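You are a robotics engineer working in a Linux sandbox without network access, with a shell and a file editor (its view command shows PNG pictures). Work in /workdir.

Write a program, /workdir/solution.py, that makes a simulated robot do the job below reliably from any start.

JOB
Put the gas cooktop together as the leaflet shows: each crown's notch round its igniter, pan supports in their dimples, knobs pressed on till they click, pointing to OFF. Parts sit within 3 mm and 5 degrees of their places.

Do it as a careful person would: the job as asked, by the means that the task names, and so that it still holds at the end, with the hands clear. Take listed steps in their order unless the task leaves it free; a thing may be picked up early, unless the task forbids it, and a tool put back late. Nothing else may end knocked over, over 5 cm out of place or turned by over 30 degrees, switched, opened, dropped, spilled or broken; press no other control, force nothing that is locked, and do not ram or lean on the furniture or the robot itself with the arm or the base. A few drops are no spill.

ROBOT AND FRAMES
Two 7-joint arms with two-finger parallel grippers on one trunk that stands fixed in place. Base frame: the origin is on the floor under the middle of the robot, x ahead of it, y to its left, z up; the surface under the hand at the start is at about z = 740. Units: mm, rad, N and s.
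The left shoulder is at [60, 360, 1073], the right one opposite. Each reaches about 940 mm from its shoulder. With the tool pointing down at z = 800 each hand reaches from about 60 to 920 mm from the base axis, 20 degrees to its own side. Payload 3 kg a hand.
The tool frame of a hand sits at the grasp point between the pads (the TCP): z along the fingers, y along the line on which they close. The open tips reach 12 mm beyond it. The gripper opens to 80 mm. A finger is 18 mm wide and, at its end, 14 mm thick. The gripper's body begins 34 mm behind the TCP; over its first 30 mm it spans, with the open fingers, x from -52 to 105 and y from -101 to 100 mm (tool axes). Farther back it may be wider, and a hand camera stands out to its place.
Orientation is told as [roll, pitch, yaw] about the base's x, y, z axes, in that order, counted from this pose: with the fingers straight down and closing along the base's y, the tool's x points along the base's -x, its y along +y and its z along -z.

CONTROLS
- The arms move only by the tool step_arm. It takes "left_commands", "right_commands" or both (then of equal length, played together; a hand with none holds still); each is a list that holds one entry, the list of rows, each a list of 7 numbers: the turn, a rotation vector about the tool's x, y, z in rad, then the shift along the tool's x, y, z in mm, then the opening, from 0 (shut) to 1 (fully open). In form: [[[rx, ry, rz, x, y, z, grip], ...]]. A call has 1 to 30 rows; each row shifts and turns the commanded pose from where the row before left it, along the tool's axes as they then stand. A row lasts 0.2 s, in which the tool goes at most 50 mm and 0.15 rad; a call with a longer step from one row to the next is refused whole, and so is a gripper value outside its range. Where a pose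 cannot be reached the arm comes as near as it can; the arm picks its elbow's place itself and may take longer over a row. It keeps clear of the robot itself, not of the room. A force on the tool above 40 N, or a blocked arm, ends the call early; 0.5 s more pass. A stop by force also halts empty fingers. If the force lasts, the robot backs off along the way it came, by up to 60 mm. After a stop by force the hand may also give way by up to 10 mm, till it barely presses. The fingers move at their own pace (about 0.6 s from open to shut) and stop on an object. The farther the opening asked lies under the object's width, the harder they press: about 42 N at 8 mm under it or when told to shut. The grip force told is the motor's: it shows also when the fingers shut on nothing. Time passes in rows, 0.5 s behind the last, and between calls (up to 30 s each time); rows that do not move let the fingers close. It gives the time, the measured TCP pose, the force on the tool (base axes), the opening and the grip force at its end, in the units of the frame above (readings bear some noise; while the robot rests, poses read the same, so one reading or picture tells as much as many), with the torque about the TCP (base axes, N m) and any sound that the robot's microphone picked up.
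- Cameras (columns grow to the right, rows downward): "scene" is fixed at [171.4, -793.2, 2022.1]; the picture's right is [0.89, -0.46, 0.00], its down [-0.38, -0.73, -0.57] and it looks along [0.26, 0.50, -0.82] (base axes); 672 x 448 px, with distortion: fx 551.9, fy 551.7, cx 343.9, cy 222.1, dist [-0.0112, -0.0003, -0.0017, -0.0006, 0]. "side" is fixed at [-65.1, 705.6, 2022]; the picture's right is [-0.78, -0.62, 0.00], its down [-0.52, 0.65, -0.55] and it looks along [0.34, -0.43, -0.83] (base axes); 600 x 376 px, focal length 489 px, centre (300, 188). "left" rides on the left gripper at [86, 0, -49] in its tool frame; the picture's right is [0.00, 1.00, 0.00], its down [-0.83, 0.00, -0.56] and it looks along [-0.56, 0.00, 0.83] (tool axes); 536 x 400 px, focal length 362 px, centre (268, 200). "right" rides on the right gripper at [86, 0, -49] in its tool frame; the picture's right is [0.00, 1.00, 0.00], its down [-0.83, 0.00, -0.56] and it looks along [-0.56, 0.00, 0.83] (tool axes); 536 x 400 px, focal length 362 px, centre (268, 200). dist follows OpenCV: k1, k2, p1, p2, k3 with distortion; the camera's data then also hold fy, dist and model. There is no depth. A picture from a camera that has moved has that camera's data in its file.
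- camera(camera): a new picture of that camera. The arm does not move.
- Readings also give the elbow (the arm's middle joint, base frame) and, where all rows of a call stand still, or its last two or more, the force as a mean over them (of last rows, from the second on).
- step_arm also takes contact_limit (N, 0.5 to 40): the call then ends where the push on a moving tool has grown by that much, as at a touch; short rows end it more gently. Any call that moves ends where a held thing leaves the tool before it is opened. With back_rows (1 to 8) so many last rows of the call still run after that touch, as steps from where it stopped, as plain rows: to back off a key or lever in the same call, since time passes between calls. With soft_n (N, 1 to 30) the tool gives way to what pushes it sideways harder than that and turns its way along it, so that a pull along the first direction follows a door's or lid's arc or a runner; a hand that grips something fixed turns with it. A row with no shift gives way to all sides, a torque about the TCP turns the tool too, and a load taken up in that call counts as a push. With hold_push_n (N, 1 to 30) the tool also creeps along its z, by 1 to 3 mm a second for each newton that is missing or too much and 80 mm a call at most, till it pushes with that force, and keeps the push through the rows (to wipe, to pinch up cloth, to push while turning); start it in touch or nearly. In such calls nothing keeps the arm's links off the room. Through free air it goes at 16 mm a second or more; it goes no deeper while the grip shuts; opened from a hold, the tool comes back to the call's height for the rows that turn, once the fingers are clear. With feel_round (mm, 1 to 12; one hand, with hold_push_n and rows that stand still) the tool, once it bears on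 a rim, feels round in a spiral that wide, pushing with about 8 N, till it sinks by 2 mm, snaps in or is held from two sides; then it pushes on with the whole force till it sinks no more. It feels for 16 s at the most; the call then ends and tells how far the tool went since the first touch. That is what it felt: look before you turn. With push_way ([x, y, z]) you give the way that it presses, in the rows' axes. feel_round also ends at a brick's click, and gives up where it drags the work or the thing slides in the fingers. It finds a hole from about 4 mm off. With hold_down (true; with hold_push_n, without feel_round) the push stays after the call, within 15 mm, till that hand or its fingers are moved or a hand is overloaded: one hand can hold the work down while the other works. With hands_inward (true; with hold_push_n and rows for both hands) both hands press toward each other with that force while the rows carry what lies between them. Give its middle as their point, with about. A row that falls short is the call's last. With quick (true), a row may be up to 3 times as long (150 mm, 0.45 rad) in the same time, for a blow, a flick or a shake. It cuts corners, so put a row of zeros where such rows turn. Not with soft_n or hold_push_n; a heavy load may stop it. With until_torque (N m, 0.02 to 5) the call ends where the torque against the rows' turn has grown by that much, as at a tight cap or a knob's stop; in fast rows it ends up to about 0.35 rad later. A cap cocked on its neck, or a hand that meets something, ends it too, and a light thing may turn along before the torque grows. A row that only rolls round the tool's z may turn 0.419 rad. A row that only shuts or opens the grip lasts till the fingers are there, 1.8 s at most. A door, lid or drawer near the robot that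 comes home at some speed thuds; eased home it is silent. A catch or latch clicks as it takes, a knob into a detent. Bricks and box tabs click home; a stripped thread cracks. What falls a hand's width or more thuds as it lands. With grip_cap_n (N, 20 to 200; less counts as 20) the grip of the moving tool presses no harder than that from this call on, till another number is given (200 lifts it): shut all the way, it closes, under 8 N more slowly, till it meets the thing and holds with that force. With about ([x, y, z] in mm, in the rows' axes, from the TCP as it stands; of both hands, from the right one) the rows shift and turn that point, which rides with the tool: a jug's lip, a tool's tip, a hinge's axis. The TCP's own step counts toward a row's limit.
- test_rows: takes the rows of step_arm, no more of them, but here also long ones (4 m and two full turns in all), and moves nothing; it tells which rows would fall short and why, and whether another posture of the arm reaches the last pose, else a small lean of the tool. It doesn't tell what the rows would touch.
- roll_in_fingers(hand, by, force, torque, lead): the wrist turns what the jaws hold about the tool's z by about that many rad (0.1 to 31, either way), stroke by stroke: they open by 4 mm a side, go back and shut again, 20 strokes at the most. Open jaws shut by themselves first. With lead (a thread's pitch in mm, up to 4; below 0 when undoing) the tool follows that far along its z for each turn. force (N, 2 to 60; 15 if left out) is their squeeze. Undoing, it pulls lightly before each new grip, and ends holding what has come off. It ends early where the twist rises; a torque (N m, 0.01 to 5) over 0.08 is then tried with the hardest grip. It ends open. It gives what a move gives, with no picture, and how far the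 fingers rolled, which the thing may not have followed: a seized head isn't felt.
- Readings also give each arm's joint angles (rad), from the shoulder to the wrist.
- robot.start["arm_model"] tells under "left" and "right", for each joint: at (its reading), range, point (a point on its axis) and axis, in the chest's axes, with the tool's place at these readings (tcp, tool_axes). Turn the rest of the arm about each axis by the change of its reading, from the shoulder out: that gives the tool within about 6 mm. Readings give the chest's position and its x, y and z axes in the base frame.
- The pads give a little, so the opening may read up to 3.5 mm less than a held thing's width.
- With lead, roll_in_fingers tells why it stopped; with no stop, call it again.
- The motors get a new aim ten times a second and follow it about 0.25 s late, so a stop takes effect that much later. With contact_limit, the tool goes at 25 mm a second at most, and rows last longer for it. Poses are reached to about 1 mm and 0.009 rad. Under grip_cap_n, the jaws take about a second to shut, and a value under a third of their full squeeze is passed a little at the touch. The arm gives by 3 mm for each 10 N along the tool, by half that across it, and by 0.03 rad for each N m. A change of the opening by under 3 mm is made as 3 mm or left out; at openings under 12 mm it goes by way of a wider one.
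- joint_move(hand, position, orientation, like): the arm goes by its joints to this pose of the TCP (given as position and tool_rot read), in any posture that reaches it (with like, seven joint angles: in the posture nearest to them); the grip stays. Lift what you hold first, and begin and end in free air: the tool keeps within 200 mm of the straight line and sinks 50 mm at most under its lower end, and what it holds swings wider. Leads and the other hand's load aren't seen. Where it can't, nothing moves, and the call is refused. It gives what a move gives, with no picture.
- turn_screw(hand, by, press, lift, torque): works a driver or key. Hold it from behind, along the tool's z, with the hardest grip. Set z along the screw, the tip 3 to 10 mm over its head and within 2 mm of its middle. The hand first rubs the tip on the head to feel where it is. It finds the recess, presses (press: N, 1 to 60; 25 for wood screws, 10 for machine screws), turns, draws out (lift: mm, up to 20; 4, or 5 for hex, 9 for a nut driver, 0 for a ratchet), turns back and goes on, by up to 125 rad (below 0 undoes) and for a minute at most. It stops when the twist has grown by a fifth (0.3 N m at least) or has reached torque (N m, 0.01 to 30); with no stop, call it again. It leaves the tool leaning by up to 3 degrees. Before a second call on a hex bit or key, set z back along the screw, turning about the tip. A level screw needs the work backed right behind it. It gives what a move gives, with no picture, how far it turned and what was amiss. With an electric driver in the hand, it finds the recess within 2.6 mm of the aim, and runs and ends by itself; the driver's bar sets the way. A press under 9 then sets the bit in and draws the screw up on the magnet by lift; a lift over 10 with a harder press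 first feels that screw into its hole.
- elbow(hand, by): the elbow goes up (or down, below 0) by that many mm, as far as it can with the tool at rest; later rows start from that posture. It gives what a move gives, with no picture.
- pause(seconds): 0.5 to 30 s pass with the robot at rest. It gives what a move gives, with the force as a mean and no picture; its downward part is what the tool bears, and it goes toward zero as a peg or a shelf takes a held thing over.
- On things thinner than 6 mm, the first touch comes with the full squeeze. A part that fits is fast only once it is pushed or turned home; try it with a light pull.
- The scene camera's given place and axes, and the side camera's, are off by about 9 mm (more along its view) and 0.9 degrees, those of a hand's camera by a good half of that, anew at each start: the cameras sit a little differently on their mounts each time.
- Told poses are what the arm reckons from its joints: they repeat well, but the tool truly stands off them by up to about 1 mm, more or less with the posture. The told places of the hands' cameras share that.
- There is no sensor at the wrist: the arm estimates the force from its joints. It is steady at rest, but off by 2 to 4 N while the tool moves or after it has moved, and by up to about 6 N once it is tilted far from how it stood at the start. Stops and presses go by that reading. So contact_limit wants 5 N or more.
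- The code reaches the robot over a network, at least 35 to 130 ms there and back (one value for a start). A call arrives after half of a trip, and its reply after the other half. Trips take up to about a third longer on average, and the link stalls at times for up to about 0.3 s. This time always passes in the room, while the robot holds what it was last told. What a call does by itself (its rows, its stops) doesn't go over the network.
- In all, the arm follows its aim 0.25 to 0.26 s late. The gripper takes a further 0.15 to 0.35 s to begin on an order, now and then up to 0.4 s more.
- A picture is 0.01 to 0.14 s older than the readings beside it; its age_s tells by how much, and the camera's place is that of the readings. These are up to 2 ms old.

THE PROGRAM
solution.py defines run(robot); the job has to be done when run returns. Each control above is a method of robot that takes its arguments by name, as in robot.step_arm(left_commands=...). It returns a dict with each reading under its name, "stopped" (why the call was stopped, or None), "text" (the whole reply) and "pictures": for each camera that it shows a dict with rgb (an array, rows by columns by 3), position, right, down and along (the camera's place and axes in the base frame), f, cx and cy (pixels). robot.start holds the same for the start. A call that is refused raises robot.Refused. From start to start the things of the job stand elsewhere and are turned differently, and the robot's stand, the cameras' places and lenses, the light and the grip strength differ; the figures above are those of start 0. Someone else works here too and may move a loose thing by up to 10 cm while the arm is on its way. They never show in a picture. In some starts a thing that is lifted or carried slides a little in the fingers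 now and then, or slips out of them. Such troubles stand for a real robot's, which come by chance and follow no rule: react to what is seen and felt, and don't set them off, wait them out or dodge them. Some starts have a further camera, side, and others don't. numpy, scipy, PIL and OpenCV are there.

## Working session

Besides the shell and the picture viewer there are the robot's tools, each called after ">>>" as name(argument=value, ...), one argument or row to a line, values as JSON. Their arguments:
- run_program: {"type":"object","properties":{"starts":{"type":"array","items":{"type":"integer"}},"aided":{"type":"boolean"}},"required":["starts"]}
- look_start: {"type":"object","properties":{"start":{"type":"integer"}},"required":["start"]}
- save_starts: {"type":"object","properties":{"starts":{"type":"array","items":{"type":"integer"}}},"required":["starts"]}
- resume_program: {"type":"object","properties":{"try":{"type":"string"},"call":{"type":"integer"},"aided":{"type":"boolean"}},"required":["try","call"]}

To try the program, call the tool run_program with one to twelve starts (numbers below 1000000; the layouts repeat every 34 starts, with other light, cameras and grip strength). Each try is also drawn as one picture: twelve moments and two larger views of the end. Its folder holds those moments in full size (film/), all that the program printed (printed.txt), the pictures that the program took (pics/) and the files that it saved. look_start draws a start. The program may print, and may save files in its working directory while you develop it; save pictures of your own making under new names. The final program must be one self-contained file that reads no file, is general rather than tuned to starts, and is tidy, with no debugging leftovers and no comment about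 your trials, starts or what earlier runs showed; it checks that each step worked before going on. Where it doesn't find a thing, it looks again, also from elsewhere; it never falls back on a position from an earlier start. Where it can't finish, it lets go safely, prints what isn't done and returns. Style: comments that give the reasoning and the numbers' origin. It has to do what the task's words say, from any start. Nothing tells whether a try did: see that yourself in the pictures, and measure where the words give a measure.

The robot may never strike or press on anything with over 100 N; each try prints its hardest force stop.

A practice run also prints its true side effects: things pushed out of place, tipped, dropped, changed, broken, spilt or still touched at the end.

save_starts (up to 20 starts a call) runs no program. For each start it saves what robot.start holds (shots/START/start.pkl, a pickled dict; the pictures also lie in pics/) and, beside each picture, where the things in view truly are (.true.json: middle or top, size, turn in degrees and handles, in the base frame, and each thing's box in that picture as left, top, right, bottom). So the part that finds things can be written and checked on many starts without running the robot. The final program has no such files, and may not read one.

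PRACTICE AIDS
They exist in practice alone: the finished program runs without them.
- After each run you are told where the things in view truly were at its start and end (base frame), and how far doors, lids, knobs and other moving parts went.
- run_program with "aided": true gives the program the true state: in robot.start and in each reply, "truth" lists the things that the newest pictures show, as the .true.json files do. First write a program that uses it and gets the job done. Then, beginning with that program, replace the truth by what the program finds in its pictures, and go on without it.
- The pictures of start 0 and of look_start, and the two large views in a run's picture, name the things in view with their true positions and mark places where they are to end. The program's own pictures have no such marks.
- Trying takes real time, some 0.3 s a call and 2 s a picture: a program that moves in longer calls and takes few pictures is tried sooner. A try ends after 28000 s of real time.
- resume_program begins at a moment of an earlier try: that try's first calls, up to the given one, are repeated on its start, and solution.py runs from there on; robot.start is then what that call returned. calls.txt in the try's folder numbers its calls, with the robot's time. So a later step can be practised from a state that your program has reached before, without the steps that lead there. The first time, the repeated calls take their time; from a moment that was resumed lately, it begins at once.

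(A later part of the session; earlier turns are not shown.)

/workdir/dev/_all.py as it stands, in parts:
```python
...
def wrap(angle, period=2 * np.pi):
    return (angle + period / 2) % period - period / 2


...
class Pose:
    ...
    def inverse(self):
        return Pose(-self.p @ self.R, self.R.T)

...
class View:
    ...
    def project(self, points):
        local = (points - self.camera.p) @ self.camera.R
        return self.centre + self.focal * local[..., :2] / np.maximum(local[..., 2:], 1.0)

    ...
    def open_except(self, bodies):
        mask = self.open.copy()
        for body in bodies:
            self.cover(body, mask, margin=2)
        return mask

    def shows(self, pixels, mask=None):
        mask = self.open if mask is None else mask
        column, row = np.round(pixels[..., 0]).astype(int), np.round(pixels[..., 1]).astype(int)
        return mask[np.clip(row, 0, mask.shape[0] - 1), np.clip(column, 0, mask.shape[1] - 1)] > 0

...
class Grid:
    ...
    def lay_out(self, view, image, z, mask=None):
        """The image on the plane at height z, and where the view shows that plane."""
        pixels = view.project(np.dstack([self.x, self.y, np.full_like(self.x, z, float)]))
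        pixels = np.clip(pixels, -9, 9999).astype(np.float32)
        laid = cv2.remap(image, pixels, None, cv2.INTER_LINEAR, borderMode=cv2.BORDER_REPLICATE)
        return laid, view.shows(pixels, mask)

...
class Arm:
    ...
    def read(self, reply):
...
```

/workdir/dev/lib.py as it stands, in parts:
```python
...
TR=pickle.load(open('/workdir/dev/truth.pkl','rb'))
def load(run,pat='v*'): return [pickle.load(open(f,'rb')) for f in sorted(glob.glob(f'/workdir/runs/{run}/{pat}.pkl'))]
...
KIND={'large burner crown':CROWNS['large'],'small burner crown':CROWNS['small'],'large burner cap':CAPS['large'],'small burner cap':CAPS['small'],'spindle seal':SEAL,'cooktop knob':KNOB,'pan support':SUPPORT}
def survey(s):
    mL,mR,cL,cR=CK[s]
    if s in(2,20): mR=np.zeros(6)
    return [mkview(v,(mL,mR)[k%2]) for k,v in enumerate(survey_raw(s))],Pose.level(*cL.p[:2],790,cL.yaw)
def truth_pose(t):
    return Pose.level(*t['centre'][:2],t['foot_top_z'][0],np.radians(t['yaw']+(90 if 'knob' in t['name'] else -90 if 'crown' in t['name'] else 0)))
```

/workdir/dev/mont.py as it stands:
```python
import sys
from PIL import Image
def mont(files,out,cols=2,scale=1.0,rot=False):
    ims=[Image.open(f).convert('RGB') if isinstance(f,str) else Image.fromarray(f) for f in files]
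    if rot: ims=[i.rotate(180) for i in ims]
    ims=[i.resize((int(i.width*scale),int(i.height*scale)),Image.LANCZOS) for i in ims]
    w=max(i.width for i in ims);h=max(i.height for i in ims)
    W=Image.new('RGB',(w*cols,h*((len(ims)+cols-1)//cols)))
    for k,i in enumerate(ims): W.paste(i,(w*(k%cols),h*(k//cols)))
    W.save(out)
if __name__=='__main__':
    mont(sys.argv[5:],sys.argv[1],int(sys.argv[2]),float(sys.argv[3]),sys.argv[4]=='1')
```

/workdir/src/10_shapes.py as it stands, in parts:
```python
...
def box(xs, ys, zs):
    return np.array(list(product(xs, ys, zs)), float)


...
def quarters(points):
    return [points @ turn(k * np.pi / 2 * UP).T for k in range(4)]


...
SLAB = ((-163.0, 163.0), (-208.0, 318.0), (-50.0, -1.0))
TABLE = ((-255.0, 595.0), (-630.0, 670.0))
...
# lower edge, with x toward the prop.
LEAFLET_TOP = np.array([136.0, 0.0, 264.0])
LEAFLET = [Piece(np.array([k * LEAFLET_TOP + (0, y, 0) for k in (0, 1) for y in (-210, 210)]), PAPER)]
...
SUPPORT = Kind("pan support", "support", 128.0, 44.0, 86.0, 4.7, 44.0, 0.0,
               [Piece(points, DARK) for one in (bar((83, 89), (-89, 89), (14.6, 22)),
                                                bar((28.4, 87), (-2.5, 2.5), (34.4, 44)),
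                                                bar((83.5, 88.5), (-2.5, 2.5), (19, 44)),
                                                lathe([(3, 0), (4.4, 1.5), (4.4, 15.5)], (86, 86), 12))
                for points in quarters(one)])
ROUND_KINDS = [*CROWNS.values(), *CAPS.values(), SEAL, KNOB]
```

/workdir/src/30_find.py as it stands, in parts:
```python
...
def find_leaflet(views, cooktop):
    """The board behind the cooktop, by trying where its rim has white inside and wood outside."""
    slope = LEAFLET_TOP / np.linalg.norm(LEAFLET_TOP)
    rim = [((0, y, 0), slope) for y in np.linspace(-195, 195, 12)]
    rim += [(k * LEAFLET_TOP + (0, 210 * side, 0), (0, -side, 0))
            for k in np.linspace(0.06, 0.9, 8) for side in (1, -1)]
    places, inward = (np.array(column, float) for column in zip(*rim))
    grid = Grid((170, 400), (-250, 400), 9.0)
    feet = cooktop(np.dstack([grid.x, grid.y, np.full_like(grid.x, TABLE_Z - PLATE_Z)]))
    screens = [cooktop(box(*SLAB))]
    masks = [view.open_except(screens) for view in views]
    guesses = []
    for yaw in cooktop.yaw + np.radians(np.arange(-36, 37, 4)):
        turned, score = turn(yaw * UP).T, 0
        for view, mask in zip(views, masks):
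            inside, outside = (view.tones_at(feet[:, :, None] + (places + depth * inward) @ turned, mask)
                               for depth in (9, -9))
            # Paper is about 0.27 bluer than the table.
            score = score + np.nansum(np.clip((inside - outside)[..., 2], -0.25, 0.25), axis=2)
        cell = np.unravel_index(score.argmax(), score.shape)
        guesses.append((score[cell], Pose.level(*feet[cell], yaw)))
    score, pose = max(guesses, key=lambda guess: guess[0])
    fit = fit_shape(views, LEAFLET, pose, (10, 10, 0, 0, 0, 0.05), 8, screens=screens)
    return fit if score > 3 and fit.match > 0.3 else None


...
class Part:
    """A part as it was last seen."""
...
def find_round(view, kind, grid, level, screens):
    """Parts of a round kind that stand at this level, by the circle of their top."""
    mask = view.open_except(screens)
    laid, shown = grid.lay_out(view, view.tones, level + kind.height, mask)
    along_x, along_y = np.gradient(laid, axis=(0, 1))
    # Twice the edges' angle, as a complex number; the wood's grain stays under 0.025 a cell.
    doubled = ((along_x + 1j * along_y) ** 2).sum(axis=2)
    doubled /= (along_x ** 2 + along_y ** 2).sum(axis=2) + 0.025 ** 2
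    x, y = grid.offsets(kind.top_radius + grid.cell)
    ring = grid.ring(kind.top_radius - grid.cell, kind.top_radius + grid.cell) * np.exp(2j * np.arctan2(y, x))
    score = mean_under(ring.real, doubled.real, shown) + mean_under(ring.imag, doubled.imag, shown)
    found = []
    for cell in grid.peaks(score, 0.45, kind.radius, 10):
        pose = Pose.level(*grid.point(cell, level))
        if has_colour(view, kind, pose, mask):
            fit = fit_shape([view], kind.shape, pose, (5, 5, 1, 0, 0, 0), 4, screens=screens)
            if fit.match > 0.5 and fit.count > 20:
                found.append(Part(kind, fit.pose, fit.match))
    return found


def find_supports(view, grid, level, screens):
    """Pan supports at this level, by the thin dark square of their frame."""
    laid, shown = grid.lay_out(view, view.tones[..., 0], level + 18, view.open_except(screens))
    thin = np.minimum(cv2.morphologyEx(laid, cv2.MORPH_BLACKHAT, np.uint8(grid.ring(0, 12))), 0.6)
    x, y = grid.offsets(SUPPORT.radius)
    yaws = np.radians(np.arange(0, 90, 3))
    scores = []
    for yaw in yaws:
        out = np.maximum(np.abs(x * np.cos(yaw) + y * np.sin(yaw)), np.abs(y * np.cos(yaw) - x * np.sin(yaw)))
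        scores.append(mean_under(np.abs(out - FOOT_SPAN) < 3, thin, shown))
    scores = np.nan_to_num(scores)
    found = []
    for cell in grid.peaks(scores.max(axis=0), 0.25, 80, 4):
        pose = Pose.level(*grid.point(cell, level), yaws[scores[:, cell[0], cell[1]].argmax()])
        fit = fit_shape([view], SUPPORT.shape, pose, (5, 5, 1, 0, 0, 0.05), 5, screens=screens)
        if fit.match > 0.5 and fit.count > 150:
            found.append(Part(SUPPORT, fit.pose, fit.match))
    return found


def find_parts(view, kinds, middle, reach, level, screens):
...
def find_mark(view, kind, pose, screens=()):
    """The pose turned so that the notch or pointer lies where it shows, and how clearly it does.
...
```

```bash
cd /workdir && sed -i 's/LEAFLET_TOP = np.array(\[136.0, 0.0, 264.0\])/LEAFLET_TOP = np.array([152.0, 0.0, 264.0])/' src/10_shapes.py && sed -i 's/return fit if score > 3 and fit.match > 0.3 else None/return fit if score > 3 and fit.match > 0.2 else None/' src/30_find.py && cat > /tmp/a.py <<'E'
import sys; sys.path.insert(0,'/workdir/dev')
from lib import *
import warnings; warnings.simplefilter('error')
LF={}; ALL={}
for s in map(int,sys.argv[1:]):
    vs,ck=survey(s)
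    f=find_leaflet([vs[k] for k in (2,3,4,5)],ck); lf=f.pose
    screens=[ck(box(*SLAB)),lf(LEAFLET[0].points)]
    t=time.time(); found=[]
    for k,v in enumerate(vs):
        mid=v.camera.p+v.camera.R[:,2]*(v.camera.p[2]-740)/-v.camera.R[2,2]
        for p in find_parts(v,ROUND_KINDS+[SUPPORT],mid,420,740,screens):
            q=ck.inverse()(p.pose.p)
            if TABLE[0][0]<q[0]<TABLE[0][1] and TABLE[1][0]<q[1]<TABLE[1][1]: found.append((k,p))
    t=time.time()-t; out=[]; used=set()
    for x in TR[s]:
        k=KIND.get(x['name'])
        if not k: continue
        m=[(i,vk,p) for i,(vk,p) in enumerate(found) if p.kind is k and np.hypot(*(p.pose.p[:2]-x['centre'][:2]))<20]; used|={i for i,_,_ in m}
        if not m: out.append('MISS '+k.name+str(x['centre'])); continue
        b=max(m,key=lambda a:a[2].match)
        if b[2].match<.72: out.append('low %s %.2f'%(k.name,b[2].match))
        if k.mark is not None:
            for _,vk,p in m:
                P,c=find_mark(vs[vk],k,p.pose,screens); e=np.degrees(wrap(P.yaw-truth_pose(x).yaw))
                if abs(e)>8 or c<1.3: out.append('yaw %s %.0f c%.1f m%.2f'%(k.name,e,c,p.match))
    for i,(vk,p) in enumerate(found):
        if i not in used: out.append('FP v%d %s %s %.2f'%(vk,p.kind.name,p.pose.p[:2].round(),p.match))
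    print(s,'%.1fs'%t,len(found),out,flush=True)
E
(python /tmp/a.py $(seq 0 16) > /tmp/o1 2>&1 & python /tmp/a.py $(seq 17 33) > /tmp/o2 2>&1; wait); cat /tmp/o1 /tmp/o2
```

```text
Exception ignored in: <_io.FileIO name='/workdir/runs/009_start34/s0L.pkl' mode='rb' closefd=True>
Traceback (most recent call last):
  File "/workdir/dev/lib.py", line 8, in load
    def load(run,pat='v*'): return [pickle.load(open(f,'rb')) for f in sorted(glob.glob(f'/workdir/runs/{run}/{pat}.pkl'))]
ResourceWarning: unclosed file <_io.BufferedReader name='/workdir/runs/009_start34/s0L.pkl'>
Exception ignored in: <_io.FileIO name='/workdir/runs/009_start34/s0R.pkl' mode='rb' closefd=True>
Traceback (most recent call last):
  File "/workdir/dev/lib.py", line 8, in load
    def load(run,pat='v*'): return [pickle.load(open(f,'rb')) for f in sorted(glob.glob(f'/workdir/runs/{run}/{pat}.pkl'))]
ResourceWarning: unclosed file <_io.BufferedReader name='/workdir/runs/009_start34/s0R.pkl'>
Exception ignored in: <_io.FileIO name='/workdir/runs/009_start34/s1L.pkl' mode='rb' closefd=True>
Traceback (most recent call last):
  File "/workdir/dev/lib.py", line 8, in load
    def load(run,pat='v*'): return [pickle.load(open(f,'rb')) for f in sorted(glob.glob(f'/workdir/runs/{run}/{pat}.pkl'))]
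ResourceWarning: unclosed file <_io.BufferedReader name='/workdir/runs/009_start34/s1L.pkl'>
Exception ignored in: <_io.FileIO name='/workdir/runs/009_start34/s1R.pkl' mode='rb' closefd=True>
Traceback (most recent call last):
  File "/workdir/dev/lib.py", line 8, in load
    def load(run,pat='v*'): return [pickle.load(open(f,'rb')) for f in sorted(glob.glob(f'/workdir/runs/{run}/{pat}.pkl'))]
ResourceWarning: unclosed file <_io.BufferedReader name='/workdir/runs/009_start34/s1R.pkl'>
Exception ignored in: <_io.FileIO name='/workdir/runs/009_start34/s2L.pkl' mode='rb' closefd=True>
Traceback (most recent call last):
  File "/workdir/dev/lib.py", line 8, in load
    def load(run,pat='v*'): return [pickle.load(open(f,'rb')) for f in sorted(glob.glob(f'/workdir/runs/{run}/{pat}.pkl'))]
ResourceWarning: unclosed file <_io.BufferedReader name='/workdir/runs/009_start34/s2L.pkl'>
Exception ignored in: <_io.FileIO name='/workdir/runs/009_start34/s2R.pkl' mode='rb' closefd=True>
Traceback (most recent call last):
  File "/workdir/dev/lib.py", line 8, in load
    def load(run,pat='v*'): return [pickle.load(open(f,'rb')) for f in sorted(glob.glob(f'/workdir/runs/{run}/{pat}.pkl'))]
ResourceWarning: unclosed file <_io.BufferedReader name='/workdir/runs/009_start34/s2R.pkl'>
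Exception ignored in: <_io.FileIO name='/workdir/runs/009_start34/s3L.pkl' mode='rb' closefd=True>
Traceback (most recent call last):
  File "/workdir/dev/lib.py", line 8, in load
    def load(run,pat='v*'): return [pickle.load(open(f,'rb')) for f in sorted(glob.glob(f'/workdir/runs/{run}/{pat}.pkl'))]
ResourceWarning: unclosed file <_io.BufferedReader name='/workdir/runs/009_start34/s3L.pkl'>
Exception ignored in: <_io.FileIO name='/workdir/runs/009_start34/s3R.pkl' mode='rb' closefd=True>
Traceback (most recent call last):
  File "/workdir/dev/lib.py", line 8, in load
    def load(run,pat='v*'): return [pickle.load(open(f,'rb')) for f in sorted(glob.glob(f'/workdir/runs/{run}/{pat}.pkl'))]
ResourceWarning: unclosed file <_io.BufferedReader name='/workdir/runs/009_start34/s3R.pkl'>
0 9.4s 31 ['yaw large crown 125 c1.0 m0.86', 'MISS spindle seal[779.0, -446.0, 744.0]', 'MISS spindle seal[472.0, -496.0, 744.0]', 'FP v1 large crown [ 622. -273.] 0.57', 'FP v1 small crown [ 359. -244.] 0.54', 'FP v1 large cap [ 634. -265.] 0.63', 'FP v1 pan support [ 401. -267.] 0.50', 'FP v2 large crown [939. 446.] 0.50', 'FP v2 large crown [929. 507.] 0.52', 'FP v2 small crown [930. 435.] 0.53', 'FP v4 small crown [914. 488.] 0.55', 'FP v5 small cap [ 947. -388.] 0.55']
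Exception ignored in: <_io.FileIO name='/workdir/runs/009_start35/s0L.pkl' mode='rb' closefd=True>
Traceback (most recent call last):
  File "/workdir/dev/lib.py", line 8, in load
    def load(run,pat='v*'): return [pickle.load(open(f,'rb')) for f in sorted(glob.glob(f'/workdir/runs/{run}/{pat}.pkl'))]
ResourceWarning: unclosed file <_io.BufferedReader name='/workdir/runs/009_start35/s0L.pkl'>
Exception ignored in: <_io.FileIO name='/workdir/runs/009_start35/s0R.pkl' mode='rb' closefd=True>
Traceback (most recent call last):
  File "/workdir/dev/lib.py", line 8, in load
    def load(run,pat='v*'): return [pickle.load(open(f,'rb')) for f in sorted(glob.glob(f'/workdir/runs/{run}/{pat}.pkl'))]
ResourceWarning: unclosed file <_io.BufferedReader name='/workdir/runs/009_start35/s0R.pkl'>
Exception ignored in: <_io.FileIO name='/workdir/runs/009_start35/s1L.pkl' mode='rb' closefd=True>
Traceback (most recent call last):
  File "/workdir/dev/lib.py", line 8, in load
    def load(run,pat='v*'): return [pickle.load(open(f,'rb')) for f in sorted(glob.glob(f'/workdir/runs/{run}/{pat}.pkl'))]
ResourceWarning: unclosed file <_io.BufferedReader name='/workdir/runs/009_start35/s1L.pkl'>
Exception ignored in: <_io.FileIO name='/workdir/runs/009_start35/s1R.pkl' mode='rb' closefd=True>
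Traceback (most recent call last):
  File "/workdir/dev/lib.py", line 8, in load
    def load(run,pat='v*'): return [pickle.load(open(f,'rb')) for f in sorted(glob.glob(f'/workdir/runs/{run}/{pat}.pkl'))]
ResourceWarning: unclosed file <_io.BufferedReader name='/workdir/runs/009_start35/s1R.pkl'>
Exception ignored in: <_io.FileIO name='/workdir/runs/009_start35/s2L.pkl' mode='rb' closefd=True>
Traceback (most recent call last):
  File "/workdir/dev/lib.py", line 8, in load
    def load(run,pat='v*'): return [pickle.load(open(f,'rb')) for f in sorted(glob.glob(f'/workdir/runs/{run}/{pat}.pkl'))]
ResourceWarning: unclosed file <_io.BufferedReader name='/workdir/runs/009_start35/s2L.pkl'>
Exception ignored in: <_io.FileIO name='/workdir/runs/009_start35/s2R.pkl' mode='rb' closefd=True>
Traceback (most recent call last):
  File "/workdir/dev/lib.py", line 8, in load
    def load(run,pat='v*'): return [pickle.load(open(f,'rb')) for f in sorted(glob.glob(f'/workdir/runs/{run}/{pat}.pkl'))]
ResourceWarning: unclosed file <_io.BufferedReader name='/workdir/runs/009_start35/s2R.pkl'>
Exception ignored in: <_io.FileIO name='/workdir/runs/009_start35/s3L.pkl' mode='rb' closefd=True>
Traceback (most recent call last):
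  File "/workdir/dev/lib.py", line 8, in load
    def load(run,pat='v*'): return [pickle.load(open(f,'rb')) for f in sorted(glob.glob(f'/workdir/runs/{run}/{pat}.pkl'))]
ResourceWarning: unclosed file <_io.BufferedReader name='/workdir/runs/009_start35/s3L.pkl'>
Exception ignored in: <_io.FileIO name='/workdir/runs/009_start35/s3R.pkl' mode='rb' closefd=True>
Traceback (most recent call last):
  File "/workdir/dev/lib.py", line 8, in load
    def load(run,pat='v*'): return [pickle.load(open(f,'rb')) for f in sorted(glob.glob(f'/workdir/runs/{run}/{pat}.pkl'))]
ResourceWarning: unclosed file <_io.BufferedReader name='/workdir/runs/009_start35/s3R.pkl'>
1 9.4s 31 ['MISS spindle seal[667.0, -519.0, 744.0]', 'MISS spindle seal[573.0, -300.0, 744.0]', 'FP v0 pan support [492. 280.] 0.52', 'FP v1 large cap [ 701. -280.] 0.54', 'FP v2 large crown [977. 498.] 0.58', 'FP v2 small crown [974. 456.] 0.59', 'FP v5 small cap [ 869. -336.] 0.50', 'FP v6 large cap [416. 269.] 0.52', 'FP v7 large cap [ 713. -280.] 0.61']
Exception ignored in: <_io.FileIO name='/workdir/runs/009_start36/s0L.pkl' mode='rb' closefd=True>
Traceback (most recent call last):
  File "/workdir/dev/lib.py", line 8, in load
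    def load(run,pat='v*'): return [pickle.load(open(f,'rb')) for f in sorted(glob.glob(f'/workdir/runs/{run}/{pat}.pkl'))]
ResourceWarning: unclosed file <_io.BufferedReader name='/workdir/runs/009_start36/s0L.pkl'>
Exception ignored in: <_io.FileIO name='/workdir/runs/009_start36/s0R.pkl' mode='rb' closefd=True>
Traceback (most recent call last):
  File "/workdir/dev/lib.py", line 8, in load
    def load(run,pat='v*'): return [pickle.load(open(f,'rb')) for f in sorted(glob.glob(f'/workdir/runs/{run}/{pat}.pkl'))]
ResourceWarning: unclosed file <_io.BufferedReader name='/workdir/runs/009_start36/s0R.pkl'>
Exception ignored in: <_io.FileIO name='/workdir/runs/009_start36/s1L.pkl' mode='rb' closefd=True>
Traceback (most recent call last):
  File "/workdir/dev/lib.py", line 8, in load
    def load(run,pat='v*'): return [pickle.load(open(f,'rb')) for f in sorted(glob.glob(f'/workdir/runs/{run}/{pat}.pkl'))]
ResourceWarning: unclosed file <_io.BufferedReader name='/workdir/runs/009_start36/s1L.pkl'>
Exception ignored in: <_io.FileIO name='/workdir/runs/009_start36/s1R.pkl' mode='rb' closefd=True>
Traceback (most recent call last):
  File "/workdir/dev/lib.py", line 8, in load
    def load(run,pat='v*'): return [pickle.load(open(f,'rb')) for f in sorted(glob.glob(f'/workdir/runs/{run}/{pat}.pkl'))]
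ResourceWarning: unclosed file <_io.BufferedReader name='/workdir/runs/009_start36/s1R.pkl'>
Exception ignored in: <_io.FileIO name='/workdir/runs/009_start36/s2L.pkl' mode='rb' closefd=True>
Traceback (most recent call last):
  File "/workdir/dev/lib.py", line 8, in load
    def load(run,pat='v*'): return [pickle.load(open(f,'rb')) for f in sorted(glob.glob(f'/workdir/runs/{run}/{pat}.pkl'))]
ResourceWarning: unclosed file <_io.BufferedReader name='/workdir/runs/009_start36/s2L.pkl'>
Exception ignored in: <_io.FileIO name='/workdir/runs/009_start36/s2R.pkl' mode='rb' closefd=True>
Traceback (most recent call last):
  File "/workdir/dev/lib.py", line 8, in load
    def load(run,pat='v*'): return [pickle.load(open(f,'rb')) for f in sorted(glob.glob(f'/workdir/runs/{run}/{pat}.pkl'))]
ResourceWarning: unclosed file <_io.BufferedReader name='/workdir/runs/009_start36/s2R.pkl'>
Exception ignored in: <_io.FileIO name='/workdir/runs/009_start36/s3L.pkl' mode='rb' closefd=True>
Traceback (most recent call last):
  File "/workdir/dev/lib.py", line 8, in load
    def load(run,pat='v*'): return [pickle.load(open(f,'rb')) for f in sorted(glob.glob(f'/workdir/runs/{run}/{pat}.pkl'))]
ResourceWarning: unclosed file <_io.BufferedReader name='/workdir/runs/009_start36/s3L.pkl'>
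Exception ignored in: <_io.FileIO name='/workdir/runs/009_start36/s3R.pkl' mode='rb' closefd=True>
Traceback (most recent call last):
  File "/workdir/dev/lib.py", line 8, in load
    def load(run,pat='v*'): return [pickle.load(open(f,'rb')) for f in sorted(glob.glob(f'/workdir/runs/{run}/{pat}.pkl'))]
ResourceWarning: unclosed file <_io.BufferedReader name='/workdir/runs/009_start36/s3R.pkl'>
2 9.0s 21 ['MISS spindle seal[834.0, 124.0, 744.0]', 'MISS spindle seal[471.0, -236.0, 744.0]', 'FP v0 large cap [473. -14.] 0.50', 'FP v4 large cap [502. 796.] 0.52', 'FP v6 pan support [300. 910.] 0.52', 'FP v7 large crown [602.  46.] 0.51', 'FP v7 pan support [220. -71.] 0.54']
Exception ignored in: <_io.FileIO name='/workdir/runs/009_start37/s0L.pkl' mode='rb' closefd=True>
Traceback (most recent call last):
  File "/workdir/dev/lib.py", line 8, in load
    def load(run,pat='v*'): return [pickle.load(open(f,'rb')) for f in sorted(glob.glob(f'/workdir/runs/{run}/{pat}.pkl'))]
ResourceWarning: unclosed file <_io.BufferedReader name='/workdir/runs/009_start37/s0L.pkl'>
Exception ignored in: <_io.FileIO name='/workdir/runs/009_start37/s0R.pkl' mode='rb' closefd=True>
Traceback (most recent call last):
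  File "/workdir/dev/lib.py", line 8, in load
    def load(run,pat='v*'): return [pickle.load(open(f,'rb')) for f in sorted(glob.glob(f'/workdir/runs/{run}/{pat}.pkl'))]
ResourceWarning: unclosed file <_io.BufferedReader name='/workdir/runs/009_start37/s0R.pkl'>
Exception ignored in: <_io.FileIO name='/workdir/runs/009_start37/s1L.pkl' mode='rb' closefd=True>
Traceback (most recent call last):
  File "/workdir/dev/lib.py", line 8, in load
    def load(run,pat='v*'): return [pickle.load(open(f,'rb')) for f in sorted(glob.glob(f'/workdir/runs/{run}/{pat}.pkl'))]
ResourceWarning: unclosed file <_io.BufferedReader name='/workdir/runs/009_start37/s1L.pkl'>
Exception ignored in: <_io.FileIO name='/workdir/runs/009_start37/s1R.pkl' mode='rb' closefd=True>
Traceback (most recent call last):
  File "/workdir/dev/lib.py", line 8, in load
    def load(run,pat='v*'): return [pickle.load(open(f,'rb')) for f in sorted(glob.glob(f'/workdir/runs/{run}/{pat}.pkl'))]
ResourceWarning: unclosed file <_io.BufferedReader name='/workdir/runs/009_start37/s1R.pkl'>
Exception ignored in: <_io.FileIO name='/workdir/runs/009_start37/s2L.pkl' mode='rb' closefd=True>
Traceback (most recent call last):
  File "/workdir/dev/lib.py", line 8, in load
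    def load(run,pat='v*'): return [pickle.load(open(f,'rb')) for f in sorted(glob.glob(f'/workdir/runs/{run}/{pat}.pkl'))]
ResourceWarning: unclosed file <_io.BufferedReader name='/workdir/runs/009_start37/s2L.pkl'>
Exception ignored in: <_io.FileIO name='/workdir/runs/009_start37/s2R.pkl' mode='rb' closefd=True>
Traceback (most recent call last):
  File "/workdir/dev/lib.py", line 8, in load
    def load(run,pat='v*'): return [pickle.load(open(f,'rb')) for f in sorted(glob.glob(f'/workdir/runs/{run}/{pat}.pkl'))]
ResourceWarning: unclosed file <_io.BufferedReader name='/workdir/runs/009_start37/s2R.pkl'>
Exception ignored in: <_io.FileIO name='/workdir/runs/009_start37/s3L.pkl' mode='rb' closefd=True>
Traceback (most recent call last):
  File "/workdir/dev/lib.py", line 8, in load
    def load(run,pat='v*'): return [pickle.load(open(f,'rb')) for f in sorted(glob.glob(f'/workdir/runs/{run}/{pat}.pkl'))]
ResourceWarning: unclosed file <_io.BufferedReader name='/workdir/runs/009_start37/s3L.pkl'>
Exception ignored in: <_io.FileIO name='/workdir/runs/009_start37/s3R.pkl' mode='rb' closefd=True>
Traceback (most recent call last):
  File "/workdir/dev/lib.py", line 8, in load
    def load(run,pat='v*'): return [pickle.load(open(f,'rb')) for f in sorted(glob.glob(f'/workdir/runs/{run}/{pat}.pkl'))]
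ResourceWarning: unclosed file <_io.BufferedReader name='/workdir/runs/009_start37/s3R.pkl'>
3 8.8s 29 ['MISS spindle seal[845.0, -456.0, 744.0]', 'MISS spindle seal[749.0, -608.0, 744.0]', 'FP v0 large cap [423. 162.] 0.64', 'FP v0 small cap [414. 168.] 0.64', 'FP v1 large cap [ 666. -370.] 0.53', 'FP v2 large crown [984. 329.] 0.54', 'FP v2 large crown [975. 384.] 0.52', 'FP v2 small crown [979. 395.] 0.56', 'FP v4 large crown [997. 310.] 0.55', 'FP v4 small crown [988. 313.] 0.53', 'FP v5 large cap [ 669. -370.] 0.51', 'FP v7 small cap [ 394. -389.] 0.52']
Exception ignored in: <_io.FileIO name='/workdir/runs/009_start38/s0L.pkl' mode='rb' closefd=True>
Traceback (most recent call last):
  File "/workdir/dev/lib.py", line 8, in load
    def load(run,pat='v*'): return [pickle.load(open(f,'rb')) for f in sorted(glob.glob(f'/workdir/runs/{run}/{pat}.pkl'))]
ResourceWarning: unclosed file <_io.BufferedReader name='/workdir/runs/009_start38/s0L.pkl'>
Exception ignored in: <_io.FileIO name='/workdir/runs/009_start38/s0R.pkl' mode='rb' closefd=True>
Traceback (most recent call last):
  File "/workdir/dev/lib.py", line 8, in load
    def load(run,pat='v*'): return [pickle.load(open(f,'rb')) for f in sorted(glob.glob(f'/workdir/runs/{run}/{pat}.pkl'))]
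ResourceWarning: unclosed file <_io.BufferedReader name='/workdir/runs/009_start38/s0R.pkl'>
< truncated lines 175-1223 >
...ad(open(f,'rb')) for f in sorted(glob.glob(f'/workdir/runs/{run}/{pat}.pkl'))]
ResourceWarning: unclosed file <_io.BufferedReader name='/workdir/runs/011_start63/s3L.pkl'>
Exception ignored in: <_io.FileIO name='/workdir/runs/011_start63/s3R.pkl' mode='rb' closefd=True>
Traceback (most recent call last):
  File "/workdir/dev/lib.py", line 8, in load
    def load(run,pat='v*'): return [pickle.load(open(f,'rb')) for f in sorted(glob.glob(f'/workdir/runs/{run}/{pat}.pkl'))]
ResourceWarning: unclosed file <_io.BufferedReader name='/workdir/runs/011_start63/s3R.pkl'>
29 12.1s 23 ['MISS spindle seal[760.0, -222.0, 744.0]', 'MISS spindle seal[930.0, -216.0, 744.0]', 'FP v4 small crown [1031.  540.] 0.54', 'FP v7 pan support [ 532. -516.] 0.59']
Exception ignored in: <_io.FileIO name='/workdir/runs/011_start64/s0L.pkl' mode='rb' closefd=True>
Traceback (most recent call last):
  File "/workdir/dev/lib.py", line 8, in load
    def load(run,pat='v*'): return [pickle.load(open(f,'rb')) for f in sorted(glob.glob(f'/workdir/runs/{run}/{pat}.pkl'))]
ResourceWarning: unclosed file <_io.BufferedReader name='/workdir/runs/011_start64/s0L.pkl'>
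Exception ignored in: <_io.FileIO name='/workdir/runs/011_start64/s0R.pkl' mode='rb' closefd=True>
Traceback (most recent call last):
  File "/workdir/dev/lib.py", line 8, in load
    def load(run,pat='v*'): return [pickle.load(open(f,'rb')) for f in sorted(glob.glob(f'/workdir/runs/{run}/{pat}.pkl'))]
ResourceWarning: unclosed file <_io.BufferedReader name='/workdir/runs/011_start64/s0R.pkl'>
Exception ignored in: <_io.FileIO name='/workdir/runs/011_start64/s1L.pkl' mode='rb' closefd=True>
Traceback (most recent call last):
  File "/workdir/dev/lib.py", line 8, in load
    def load(run,pat='v*'): return [pickle.load(open(f,'rb')) for f in sorted(glob.glob(f'/workdir/runs/{run}/{pat}.pkl'))]
ResourceWarning: unclosed file <_io.BufferedReader name='/workdir/runs/011_start64/s1L.pkl'>
Exception ignored in: <_io.FileIO name='/workdir/runs/011_start64/s1R.pkl' mode='rb' closefd=True>
Traceback (most recent call last):
  File "/workdir/dev/lib.py", line 8, in load
    def load(run,pat='v*'): return [pickle.load(open(f,'rb')) for f in sorted(glob.glob(f'/workdir/runs/{run}/{pat}.pkl'))]
ResourceWarning: unclosed file <_io.BufferedReader name='/workdir/runs/011_start64/s1R.pkl'>
Exception ignored in: <_io.FileIO name='/workdir/runs/011_start64/s2L.pkl' mode='rb' closefd=True>
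Traceback (most recent call last):
  File "/workdir/dev/lib.py", line 8, in load
    def load(run,pat='v*'): return [pickle.load(open(f,'rb')) for f in sorted(glob.glob(f'/workdir/runs/{run}/{pat}.pkl'))]
ResourceWarning: unclosed file <_io.BufferedReader name='/workdir/runs/011_start64/s2L.pkl'>
Exception ignored in: <_io.FileIO name='/workdir/runs/011_start64/s2R.pkl' mode='rb' closefd=True>
Traceback (most recent call last):
  File "/workdir/dev/lib.py", line 8, in load
    def load(run,pat='v*'): return [pickle.load(open(f,'rb')) for f in sorted(glob.glob(f'/workdir/runs/{run}/{pat}.pkl'))]
ResourceWarning: unclosed file <_io.BufferedReader name='/workdir/runs/011_start64/s2R.pkl'>
Exception ignored in: <_io.FileIO name='/workdir/runs/011_start64/s3L.pkl' mode='rb' closefd=True>
Traceback (most recent call last):
  File "/workdir/dev/lib.py", line 8, in load
    def load(run,pat='v*'): return [pickle.load(open(f,'rb')) for f in sorted(glob.glob(f'/workdir/runs/{run}/{pat}.pkl'))]
ResourceWarning: unclosed file <_io.BufferedReader name='/workdir/runs/011_start64/s3L.pkl'>
Exception ignored in: <_io.FileIO name='/workdir/runs/011_start64/s3R.pkl' mode='rb' closefd=True>
Traceback (most recent call last):
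  File "/workdir/dev/lib.py", line 8, in load
    def load(run,pat='v*'): return [pickle.load(open(f,'rb')) for f in sorted(glob.glob(f'/workdir/runs/{run}/{pat}.pkl'))]
ResourceWarning: unclosed file <_io.BufferedReader name='/workdir/runs/011_start64/s3R.pkl'>
30 11.7s 33 ['yaw large crown 63 c1.6 m0.68', 'MISS spindle seal[473.0, -254.0, 744.0]', 'MISS spindle seal[641.0, -196.0, 744.0]', 'FP v1 small cap [ 660. -271.] 0.57', 'FP v1 small cap [ 564. -218.] 0.56', 'FP v3 large crown [ 631. -468.] 0.60', 'FP v3 large cap [ 509. -351.] 0.55', 'FP v6 small cap [697. 378.] 0.51', 'FP v7 large crown [ 631. -459.] 0.62', 'FP v7 large cap [ 579. -209.] 0.51', 'FP v7 small cap [ 573. -216.] 0.56', 'FP v7 pan support [ 486. -499.] 0.51']
Exception ignored in: <_io.FileIO name='/workdir/runs/011_start65/s0L.pkl' mode='rb' closefd=True>
Traceback (most recent call last):
  File "/workdir/dev/lib.py", line 8, in load
    def load(run,pat='v*'): return [pickle.load(open(f,'rb')) for f in sorted(glob.glob(f'/workdir/runs/{run}/{pat}.pkl'))]
ResourceWarning: unclosed file <_io.BufferedReader name='/workdir/runs/011_start65/s0L.pkl'>
Exception ignored in: <_io.FileIO name='/workdir/runs/011_start65/s0R.pkl' mode='rb' closefd=True>
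Traceback (most recent call last):
  File "/workdir/dev/lib.py", line 8, in load
    def load(run,pat='v*'): return [pickle.load(open(f,'rb')) for f in sorted(glob.glob(f'/workdir/runs/{run}/{pat}.pkl'))]
ResourceWarning: unclosed file <_io.BufferedReader name='/workdir/runs/011_start65/s0R.pkl'>
Exception ignored in: <_io.FileIO name='/workdir/runs/011_start65/s1L.pkl' mode='rb' closefd=True>
Traceback (most recent call last):
  File "/workdir/dev/lib.py", line 8, in load
    def load(run,pat='v*'): return [pickle.load(open(f,'rb')) for f in sorted(glob.glob(f'/workdir/runs/{run}/{pat}.pkl'))]
ResourceWarning: unclosed file <_io.BufferedReader name='/workdir/runs/011_start65/s1L.pkl'>
Exception ignored in: <_io.FileIO name='/workdir/runs/011_start65/s1R.pkl' mode='rb' closefd=True>
Traceback (most recent call last):
  File "/workdir/dev/lib.py", line 8, in load
    def load(run,pat='v*'): return [pickle.load(open(f,'rb')) for f in sorted(glob.glob(f'/workdir/runs/{run}/{pat}.pkl'))]
ResourceWarning: unclosed file <_io.BufferedReader name='/workdir/runs/011_start65/s1R.pkl'>
Exception ignored in: <_io.FileIO name='/workdir/runs/011_start65/s2L.pkl' mode='rb' closefd=True>
Traceback (most recent call last):
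  File "/workdir/dev/lib.py", line 8, in load
    def load(run,pat='v*'): return [pickle.load(open(f,'rb')) for f in sorted(glob.glob(f'/workdir/runs/{run}/{pat}.pkl'))]
ResourceWarning: unclosed file <_io.BufferedReader name='/workdir/runs/011_start65/s2L.pkl'>
Exception ignored in: <_io.FileIO name='/workdir/runs/011_start65/s2R.pkl' mode='rb' closefd=True>
Traceback (most recent call last):
  File "/workdir/dev/lib.py", line 8, in load
    def load(run,pat='v*'): return [pickle.load(open(f,'rb')) for f in sorted(glob.glob(f'/workdir/runs/{run}/{pat}.pkl'))]
ResourceWarning: unclosed file <_io.BufferedReader name='/workdir/runs/011_start65/s2R.pkl'>
Exception ignored in: <_io.FileIO name='/workdir/runs/011_start65/s3L.pkl' mode='rb' closefd=True>
Traceback (most recent call last):
  File "/workdir/dev/lib.py", line 8, in load
    def load(run,pat='v*'): return [pickle.load(open(f,'rb')) for f in sorted(glob.glob(f'/workdir/runs/{run}/{pat}.pkl'))]
ResourceWarning: unclosed file <_io.BufferedReader name='/workdir/runs/011_start65/s3L.pkl'>
Exception ignored in: <_io.FileIO name='/workdir/runs/011_start65/s3R.pkl' mode='rb' closefd=True>
Traceback (most recent call last):
  File "/workdir/dev/lib.py", line 8, in load
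    def load(run,pat='v*'): return [pickle.load(open(f,'rb')) for f in sorted(glob.glob(f'/workdir/runs/{run}/{pat}.pkl'))]
ResourceWarning: unclosed file <_io.BufferedReader name='/workdir/runs/011_start65/s3R.pkl'>
31 11.6s 28 ['MISS spindle seal[732.0, -224.0, 744.0]', 'yaw small crown -178 c1.1 m0.62', 'MISS spindle seal[759.0, -377.0, 744.0]', 'FP v0 pan support [383. 577.] 0.51', 'FP v1 large cap [ 748. -465.] 0.54', 'FP v1 small cap [ 738. -459.] 0.55', 'FP v1 pan support [ 390. -196.] 0.54', 'FP v3 large cap [ 517. -432.] 0.54']
Exception ignored in: <_io.FileIO name='/workdir/runs/011_start66/s0L.pkl' mode='rb' closefd=True>
Traceback (most recent call last):
  File "/workdir/dev/lib.py", line 8, in load
    def load(run,pat='v*'): return [pickle.load(open(f,'rb')) for f in sorted(glob.glob(f'/workdir/runs/{run}/{pat}.pkl'))]
ResourceWarning: unclosed file <_io.BufferedReader name='/workdir/runs/011_start66/s0L.pkl'>
Exception ignored in: <_io.FileIO name='/workdir/runs/011_start66/s0R.pkl' mode='rb' closefd=True>
Traceback (most recent call last):
  File "/workdir/dev/lib.py", line 8, in load
    def load(run,pat='v*'): return [pickle.load(open(f,'rb')) for f in sorted(glob.glob(f'/workdir/runs/{run}/{pat}.pkl'))]
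ResourceWarning: unclosed file <_io.BufferedReader name='/workdir/runs/011_start66/s0R.pkl'>
Exception ignored in: <_io.FileIO name='/workdir/runs/011_start66/s1L.pkl' mode='rb' closefd=True>
Traceback (most recent call last):
  File "/workdir/dev/lib.py", line 8, in load
    def load(run,pat='v*'): return [pickle.load(open(f,'rb')) for f in sorted(glob.glob(f'/workdir/runs/{run}/{pat}.pkl'))]
ResourceWarning: unclosed file <_io.BufferedReader name='/workdir/runs/011_start66/s1L.pkl'>
Exception ignored in: <_io.FileIO name='/workdir/runs/011_start66/s1R.pkl' mode='rb' closefd=True>
Traceback (most recent call last):
  File "/workdir/dev/lib.py", line 8, in load
    def load(run,pat='v*'): return [pickle.load(open(f,'rb')) for f in sorted(glob.glob(f'/workdir/runs/{run}/{pat}.pkl'))]
ResourceWarning: unclosed file <_io.BufferedReader name='/workdir/runs/011_start66/s1R.pkl'>
Exception ignored in: <_io.FileIO name='/workdir/runs/011_start66/s2L.pkl' mode='rb' closefd=True>
Traceback (most recent call last):
  File "/workdir/dev/lib.py", line 8, in load
    def load(run,pat='v*'): return [pickle.load(open(f,'rb')) for f in sorted(glob.glob(f'/workdir/runs/{run}/{pat}.pkl'))]
ResourceWarning: unclosed file <_io.BufferedReader name='/workdir/runs/011_start66/s2L.pkl'>
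Exception ignored in: <_io.FileIO name='/workdir/runs/011_start66/s2R.pkl' mode='rb' closefd=True>
Traceback (most recent call last):
  File "/workdir/dev/lib.py", line 8, in load
    def load(run,pat='v*'): return [pickle.load(open(f,'rb')) for f in sorted(glob.glob(f'/workdir/runs/{run}/{pat}.pkl'))]
ResourceWarning: unclosed file <_io.BufferedReader name='/workdir/runs/011_start66/s2R.pkl'>
Exception ignored in: <_io.FileIO name='/workdir/runs/011_start66/s3L.pkl' mode='rb' closefd=True>
Traceback (most recent call last):
  File "/workdir/dev/lib.py", line 8, in load
    def load(run,pat='v*'): return [pickle.load(open(f,'rb')) for f in sorted(glob.glob(f'/workdir/runs/{run}/{pat}.pkl'))]
ResourceWarning: unclosed file <_io.BufferedReader name='/workdir/runs/011_start66/s3L.pkl'>
Exception ignored in: <_io.FileIO name='/workdir/runs/011_start66/s3R.pkl' mode='rb' closefd=True>
Traceback (most recent call last):
  File "/workdir/dev/lib.py", line 8, in load
    def load(run,pat='v*'): return [pickle.load(open(f,'rb')) for f in sorted(glob.glob(f'/workdir/runs/{run}/{pat}.pkl'))]
ResourceWarning: unclosed file <_io.BufferedReader name='/workdir/runs/011_start66/s3R.pkl'>
32 10.4s 28 ['MISS spindle seal[635.0, -260.0, 744.0]', 'MISS spindle seal[564.0, -404.0, 744.0]', 'FP v2 large crown [924. 551.] 0.54', 'FP v2 small crown [921. 608.] 0.57', 'FP v2 small crown [926. 577.] 0.52', 'FP v3 large crown [ 863. -397.] 0.53', 'FP v3 small cap [ 712. -445.] 0.52', 'FP v5 large crown [ 590. -183.] 0.52', 'FP v7 small cap [ 625. -327.] 0.62']
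Exception ignored in: <_io.FileIO name='/workdir/runs/011_start67/s0L.pkl' mode='rb' closefd=True>
Traceback (most recent call last):
  File "/workdir/dev/lib.py", line 8, in load
    def load(run,pat='v*'): return [pickle.load(open(f,'rb')) for f in sorted(glob.glob(f'/workdir/runs/{run}/{pat}.pkl'))]
ResourceWarning: unclosed file <_io.BufferedReader name='/workdir/runs/011_start67/s0L.pkl'>
Exception ignored in: <_io.FileIO name='/workdir/runs/011_start67/s0R.pkl' mode='rb' closefd=True>
Traceback (most recent call last):
  File "/workdir/dev/lib.py", line 8, in load
    def load(run,pat='v*'): return [pickle.load(open(f,'rb')) for f in sorted(glob.glob(f'/workdir/runs/{run}/{pat}.pkl'))]
ResourceWarning: unclosed file <_io.BufferedReader name='/workdir/runs/011_start67/s0R.pkl'>
Exception ignored in: <_io.FileIO name='/workdir/runs/011_start67/s1L.pkl' mode='rb' closefd=True>
Traceback (most recent call last):
  File "/workdir/dev/lib.py", line 8, in load
    def load(run,pat='v*'): return [pickle.load(open(f,'rb')) for f in sorted(glob.glob(f'/workdir/runs/{run}/{pat}.pkl'))]
ResourceWarning: unclosed file <_io.BufferedReader name='/workdir/runs/011_start67/s1L.pkl'>
Exception ignored in: <_io.FileIO name='/workdir/runs/011_start67/s1R.pkl' mode='rb' closefd=True>
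Traceback (most recent call last):
  File "/workdir/dev/lib.py", line 8, in load
    def load(run,pat='v*'): return [pickle.load(open(f,'rb')) for f in sorted(glob.glob(f'/workdir/runs/{run}/{pat}.pkl'))]
ResourceWarning: unclosed file <_io.BufferedReader name='/workdir/runs/011_start67/s1R.pkl'>
Exception ignored in: <_io.FileIO name='/workdir/runs/011_start67/s2L.pkl' mode='rb' closefd=True>
Traceback (most recent call last):
  File "/workdir/dev/lib.py", line 8, in load
    def load(run,pat='v*'): return [pickle.load(open(f,'rb')) for f in sorted(glob.glob(f'/workdir/runs/{run}/{pat}.pkl'))]
ResourceWarning: unclosed file <_io.BufferedReader name='/workdir/runs/011_start67/s2L.pkl'>
Exception ignored in: <_io.FileIO name='/workdir/runs/011_start67/s2R.pkl' mode='rb' closefd=True>
Traceback (most recent call last):
  File "/workdir/dev/lib.py", line 8, in load
    def load(run,pat='v*'): return [pickle.load(open(f,'rb')) for f in sorted(glob.glob(f'/workdir/runs/{run}/{pat}.pkl'))]
ResourceWarning: unclosed file <_io.BufferedReader name='/workdir/runs/011_start67/s2R.pkl'>
Exception ignored in: <_io.FileIO name='/workdir/runs/011_start67/s3L.pkl' mode='rb' closefd=True>
Traceback (most recent call last):
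  File "/workdir/dev/lib.py", line 8, in load
    def load(run,pat='v*'): return [pickle.load(open(f,'rb')) for f in sorted(glob.glob(f'/workdir/runs/{run}/{pat}.pkl'))]
ResourceWarning: unclosed file <_io.BufferedReader name='/workdir/runs/011_start67/s3L.pkl'>
Exception ignored in: <_io.FileIO name='/workdir/runs/011_start67/s3R.pkl' mode='rb' closefd=True>
Traceback (most recent call last):
  File "/workdir/dev/lib.py", line 8, in load
    def load(run,pat='v*'): return [pickle.load(open(f,'rb')) for f in sorted(glob.glob(f'/workdir/runs/{run}/{pat}.pkl'))]
ResourceWarning: unclosed file <_io.BufferedReader name='/workdir/runs/011_start67/s3R.pkl'>
33 11.4s 29 ['MISS spindle seal[631.0, -540.0, 744.0]', 'MISS spindle seal[614.0, -318.0, 744.0]', 'FP v0 pan support [261. 554.] 0.57', 'FP v2 small crown [550. 276.] 0.60', 'FP v5 small cap [ 709. -475.] 0.55', 'FP v6 knob [583. 377.] 0.55', 'FP v6 pan support [159. 384.] 0.58']
```

```bash
cd /workdir
python - <<'E'
s=open('/workdir/src/30_find.py').read()
s=s.replace('''            if fit.match > 0.5 and fit.count > 20:
                found.append(Part(kind, fit.pose, fit.match))
''','''            share = view.shows(view.project(fit.pose(kind.shape[0].points)), mask).mean()
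            found.append(Part(kind, fit.pose, fit.match * share ** 0.5))
            found[-1].dbg = (score[cell], fit.match, share)
''')
s=s.replace('''        if fit.match > 0.5 and fit.count > 150:
            found.append(Part(SUPPORT, fit.pose, fit.match))
''','''        frame = np.vstack(quarters(np.linspace((86, -86, 18), (86, 86, 18), 12)))
        share = view.shows(view.project(fit.pose(frame)), mask).mean()
        found.append(Part(SUPPORT, fit.pose, fit.match * share ** 0.5))
        found[-1].dbg = (scores.max(axis=0)[cell], fit.match, share)
''')
s=s.replace('''    laid, shown = grid.lay_out(view, view.tones[..., 0], level + 18, view.open_except(screens))
''','''    mask = view.open_except(screens)
    laid, shown = grid.lay_out(view, view.tones[..., 0], level + 18, mask)
''')
open('/workdir/src/30_find.py','w').write(s)
E
cat > dev/t_find.py <<'E'
import sys; sys.path.insert(0,'/workdir/dev')
from lib import *
R=[]
for s in map(int,sys.argv[2:]):
    vs,ck=survey(s)
    f=find_leaflet([vs[k] for k in (2,3,4,5)],ck); lf=f.pose
    screens=[ck(box(*SLAB)),lf(LEAFLET[0].points)]
    for k,v in enumerate(vs):
        mid=v.camera.p+v.camera.R[:,2]*(v.camera.p[2]-740)/-v.camera.R[2,2]
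        for p in find_parts(v,ROUND_KINDS+[SUPPORT],mid,420,740,screens):
            q=ck.inverse()(p.pose.p)
            if TABLE[0][0]<q[0]<TABLE[0][1] and TABLE[1][0]<q[1]<TABLE[1][1]:
                tp=[i for i,x in enumerate(TR[s]) if KIND.get(x['name']) is p.kind and np.hypot(*(p.pose.p[:2]-x['centre'][:2]))<20]
                R.append(dict(s=s,v=k,kind=p.kind.name,tp=tp[0] if tp else -1,dbg=getattr(p,'dbg',(0,0,0)),m=p.match,pose=(p.pose.p,p.pose.yaw),lf=lf))
pickle.dump(R,open(sys.argv[1],'wb'))
E
cat > dev/t_find2.py <<'E'
import sys; sys.path.insert(0,'/workdir/dev')
from lib import *
np.set_printoptions(precision=2,suppress=True,linewidth=200)
R=pickle.load(open('/tmp/r1.pkl','rb'))+pickle.load(open('/tmp/r2.pkl','rb'))
for k in ROUND_KINDS+[SUPPORT]:
    best=[]
    for s in range(34):
        for i,x in enumerate(TR[s]):
            if KIND.get(x['name']) is k:
                m=[r for r in R if r['s']==s and r['tp']==i]
                if not m: print('MISS',s,k.name,x['centre']); continue
                b=max(m,key=lambda r:r['m']); best.append([b['m'],*b['dbg'],s])
    fp=np.array([[r['m'],*r['dbg'],r['s']] for r in R if r['kind']==k.name and r['tp']<0]).reshape(-1,5)
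    best=np.array(best)
    print(k.name,'worst TP',best[np.argsort(best[:,0])[:2]].round(2).tolist(),'minring %.2f'%best[:,1].min(),'\n   FP',len(fp),fp[np.argsort(-fp[:,0])[:3]].round(2).tolist())
E
(python dev/t_find.py /tmp/r1.pkl $(seq 0 16) 2>&1 | tail -3 & python dev/t_find.py /tmp/r2.pkl $(seq 17 33) 2>&1 | tail -3; wait); python dev/t_find2.py 2>&1 | head -40
```

```text
large crown worst TP [[0.73, 1.4, 0.73, 1.0, 29.0], [0.75, 1.31, 0.75, 1.0, 2.0]] minring 1.22 
   FP 1342 [[0.67, 0.76, 0.67, 1.0, 15.0], [0.6, 0.79, 0.6, 1.0, 30.0], [0.6, 0.48, 0.6, 0.97, 6.0]]
small crown worst TP [[0.7, 1.24, 0.89, 0.63, 11.0], [0.79, 1.21, 0.79, 1.0, 9.0]] minring 1.17 
   FP 1371 [[0.62, 0.72, 0.62, 1.0, 9.0], [0.62, 0.57, 0.62, 1.0, 18.0], [0.61, 0.66, 0.61, 1.0, 5.0]]
large cap worst TP [[0.89, 1.45, 0.89, 1.0, 2.0], [0.98, 1.47, 0.98, 1.0, 31.0]] minring 1.45 
   FP 476 [[0.64, 1.26, 0.9, 0.51, 18.0], [0.57, 1.18, 0.76, 0.56, 5.0], [0.55, 0.89, 0.55, 1.0, 27.0]]
small cap worst TP [[1.0, 1.49, 1.0, 0.99, 3.0], [1.0, 1.53, 1.0, 1.0, 0.0]] minring 1.49 
   FP 585 [[0.61, 0.82, 0.61, 1.0, 10.0], [0.61, 1.21, 0.88, 0.48, 23.0], [0.6, 0.76, 0.6, 1.0, 14.0]]
spindle seal worst TP [[0.59, 1.51, 0.59, 1.0, 7.0], [0.59, 1.49, 0.59, 1.0, 22.0]] minring 1.39 
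   FP 0 []
knob worst TP [[0.89, 1.24, 0.89, 1.0, 17.0], [0.89, 1.22, 0.89, 1.0, 33.0]] minring 1.09 
   FP 846 [[0.57, 0.57, 0.57, 1.0, 24.0], [0.57, 0.91, 0.76, 0.57, 27.0], [0.55, 1.18, 0.55, 1.0, 33.0]]
pan support worst TP [[0.87, 0.44, 0.87, 1.0, 22.0], [0.89, 0.53, 0.89, 1.0, 16.0]] minring 0.42 
   FP 250 [[0.49, 0.41, 0.67, 0.54, 3.0], [0.47, 0.35, 0.56, 0.71, 19.0], [0.46, 0.44, 0.66, 0.48, 16.0]]
```

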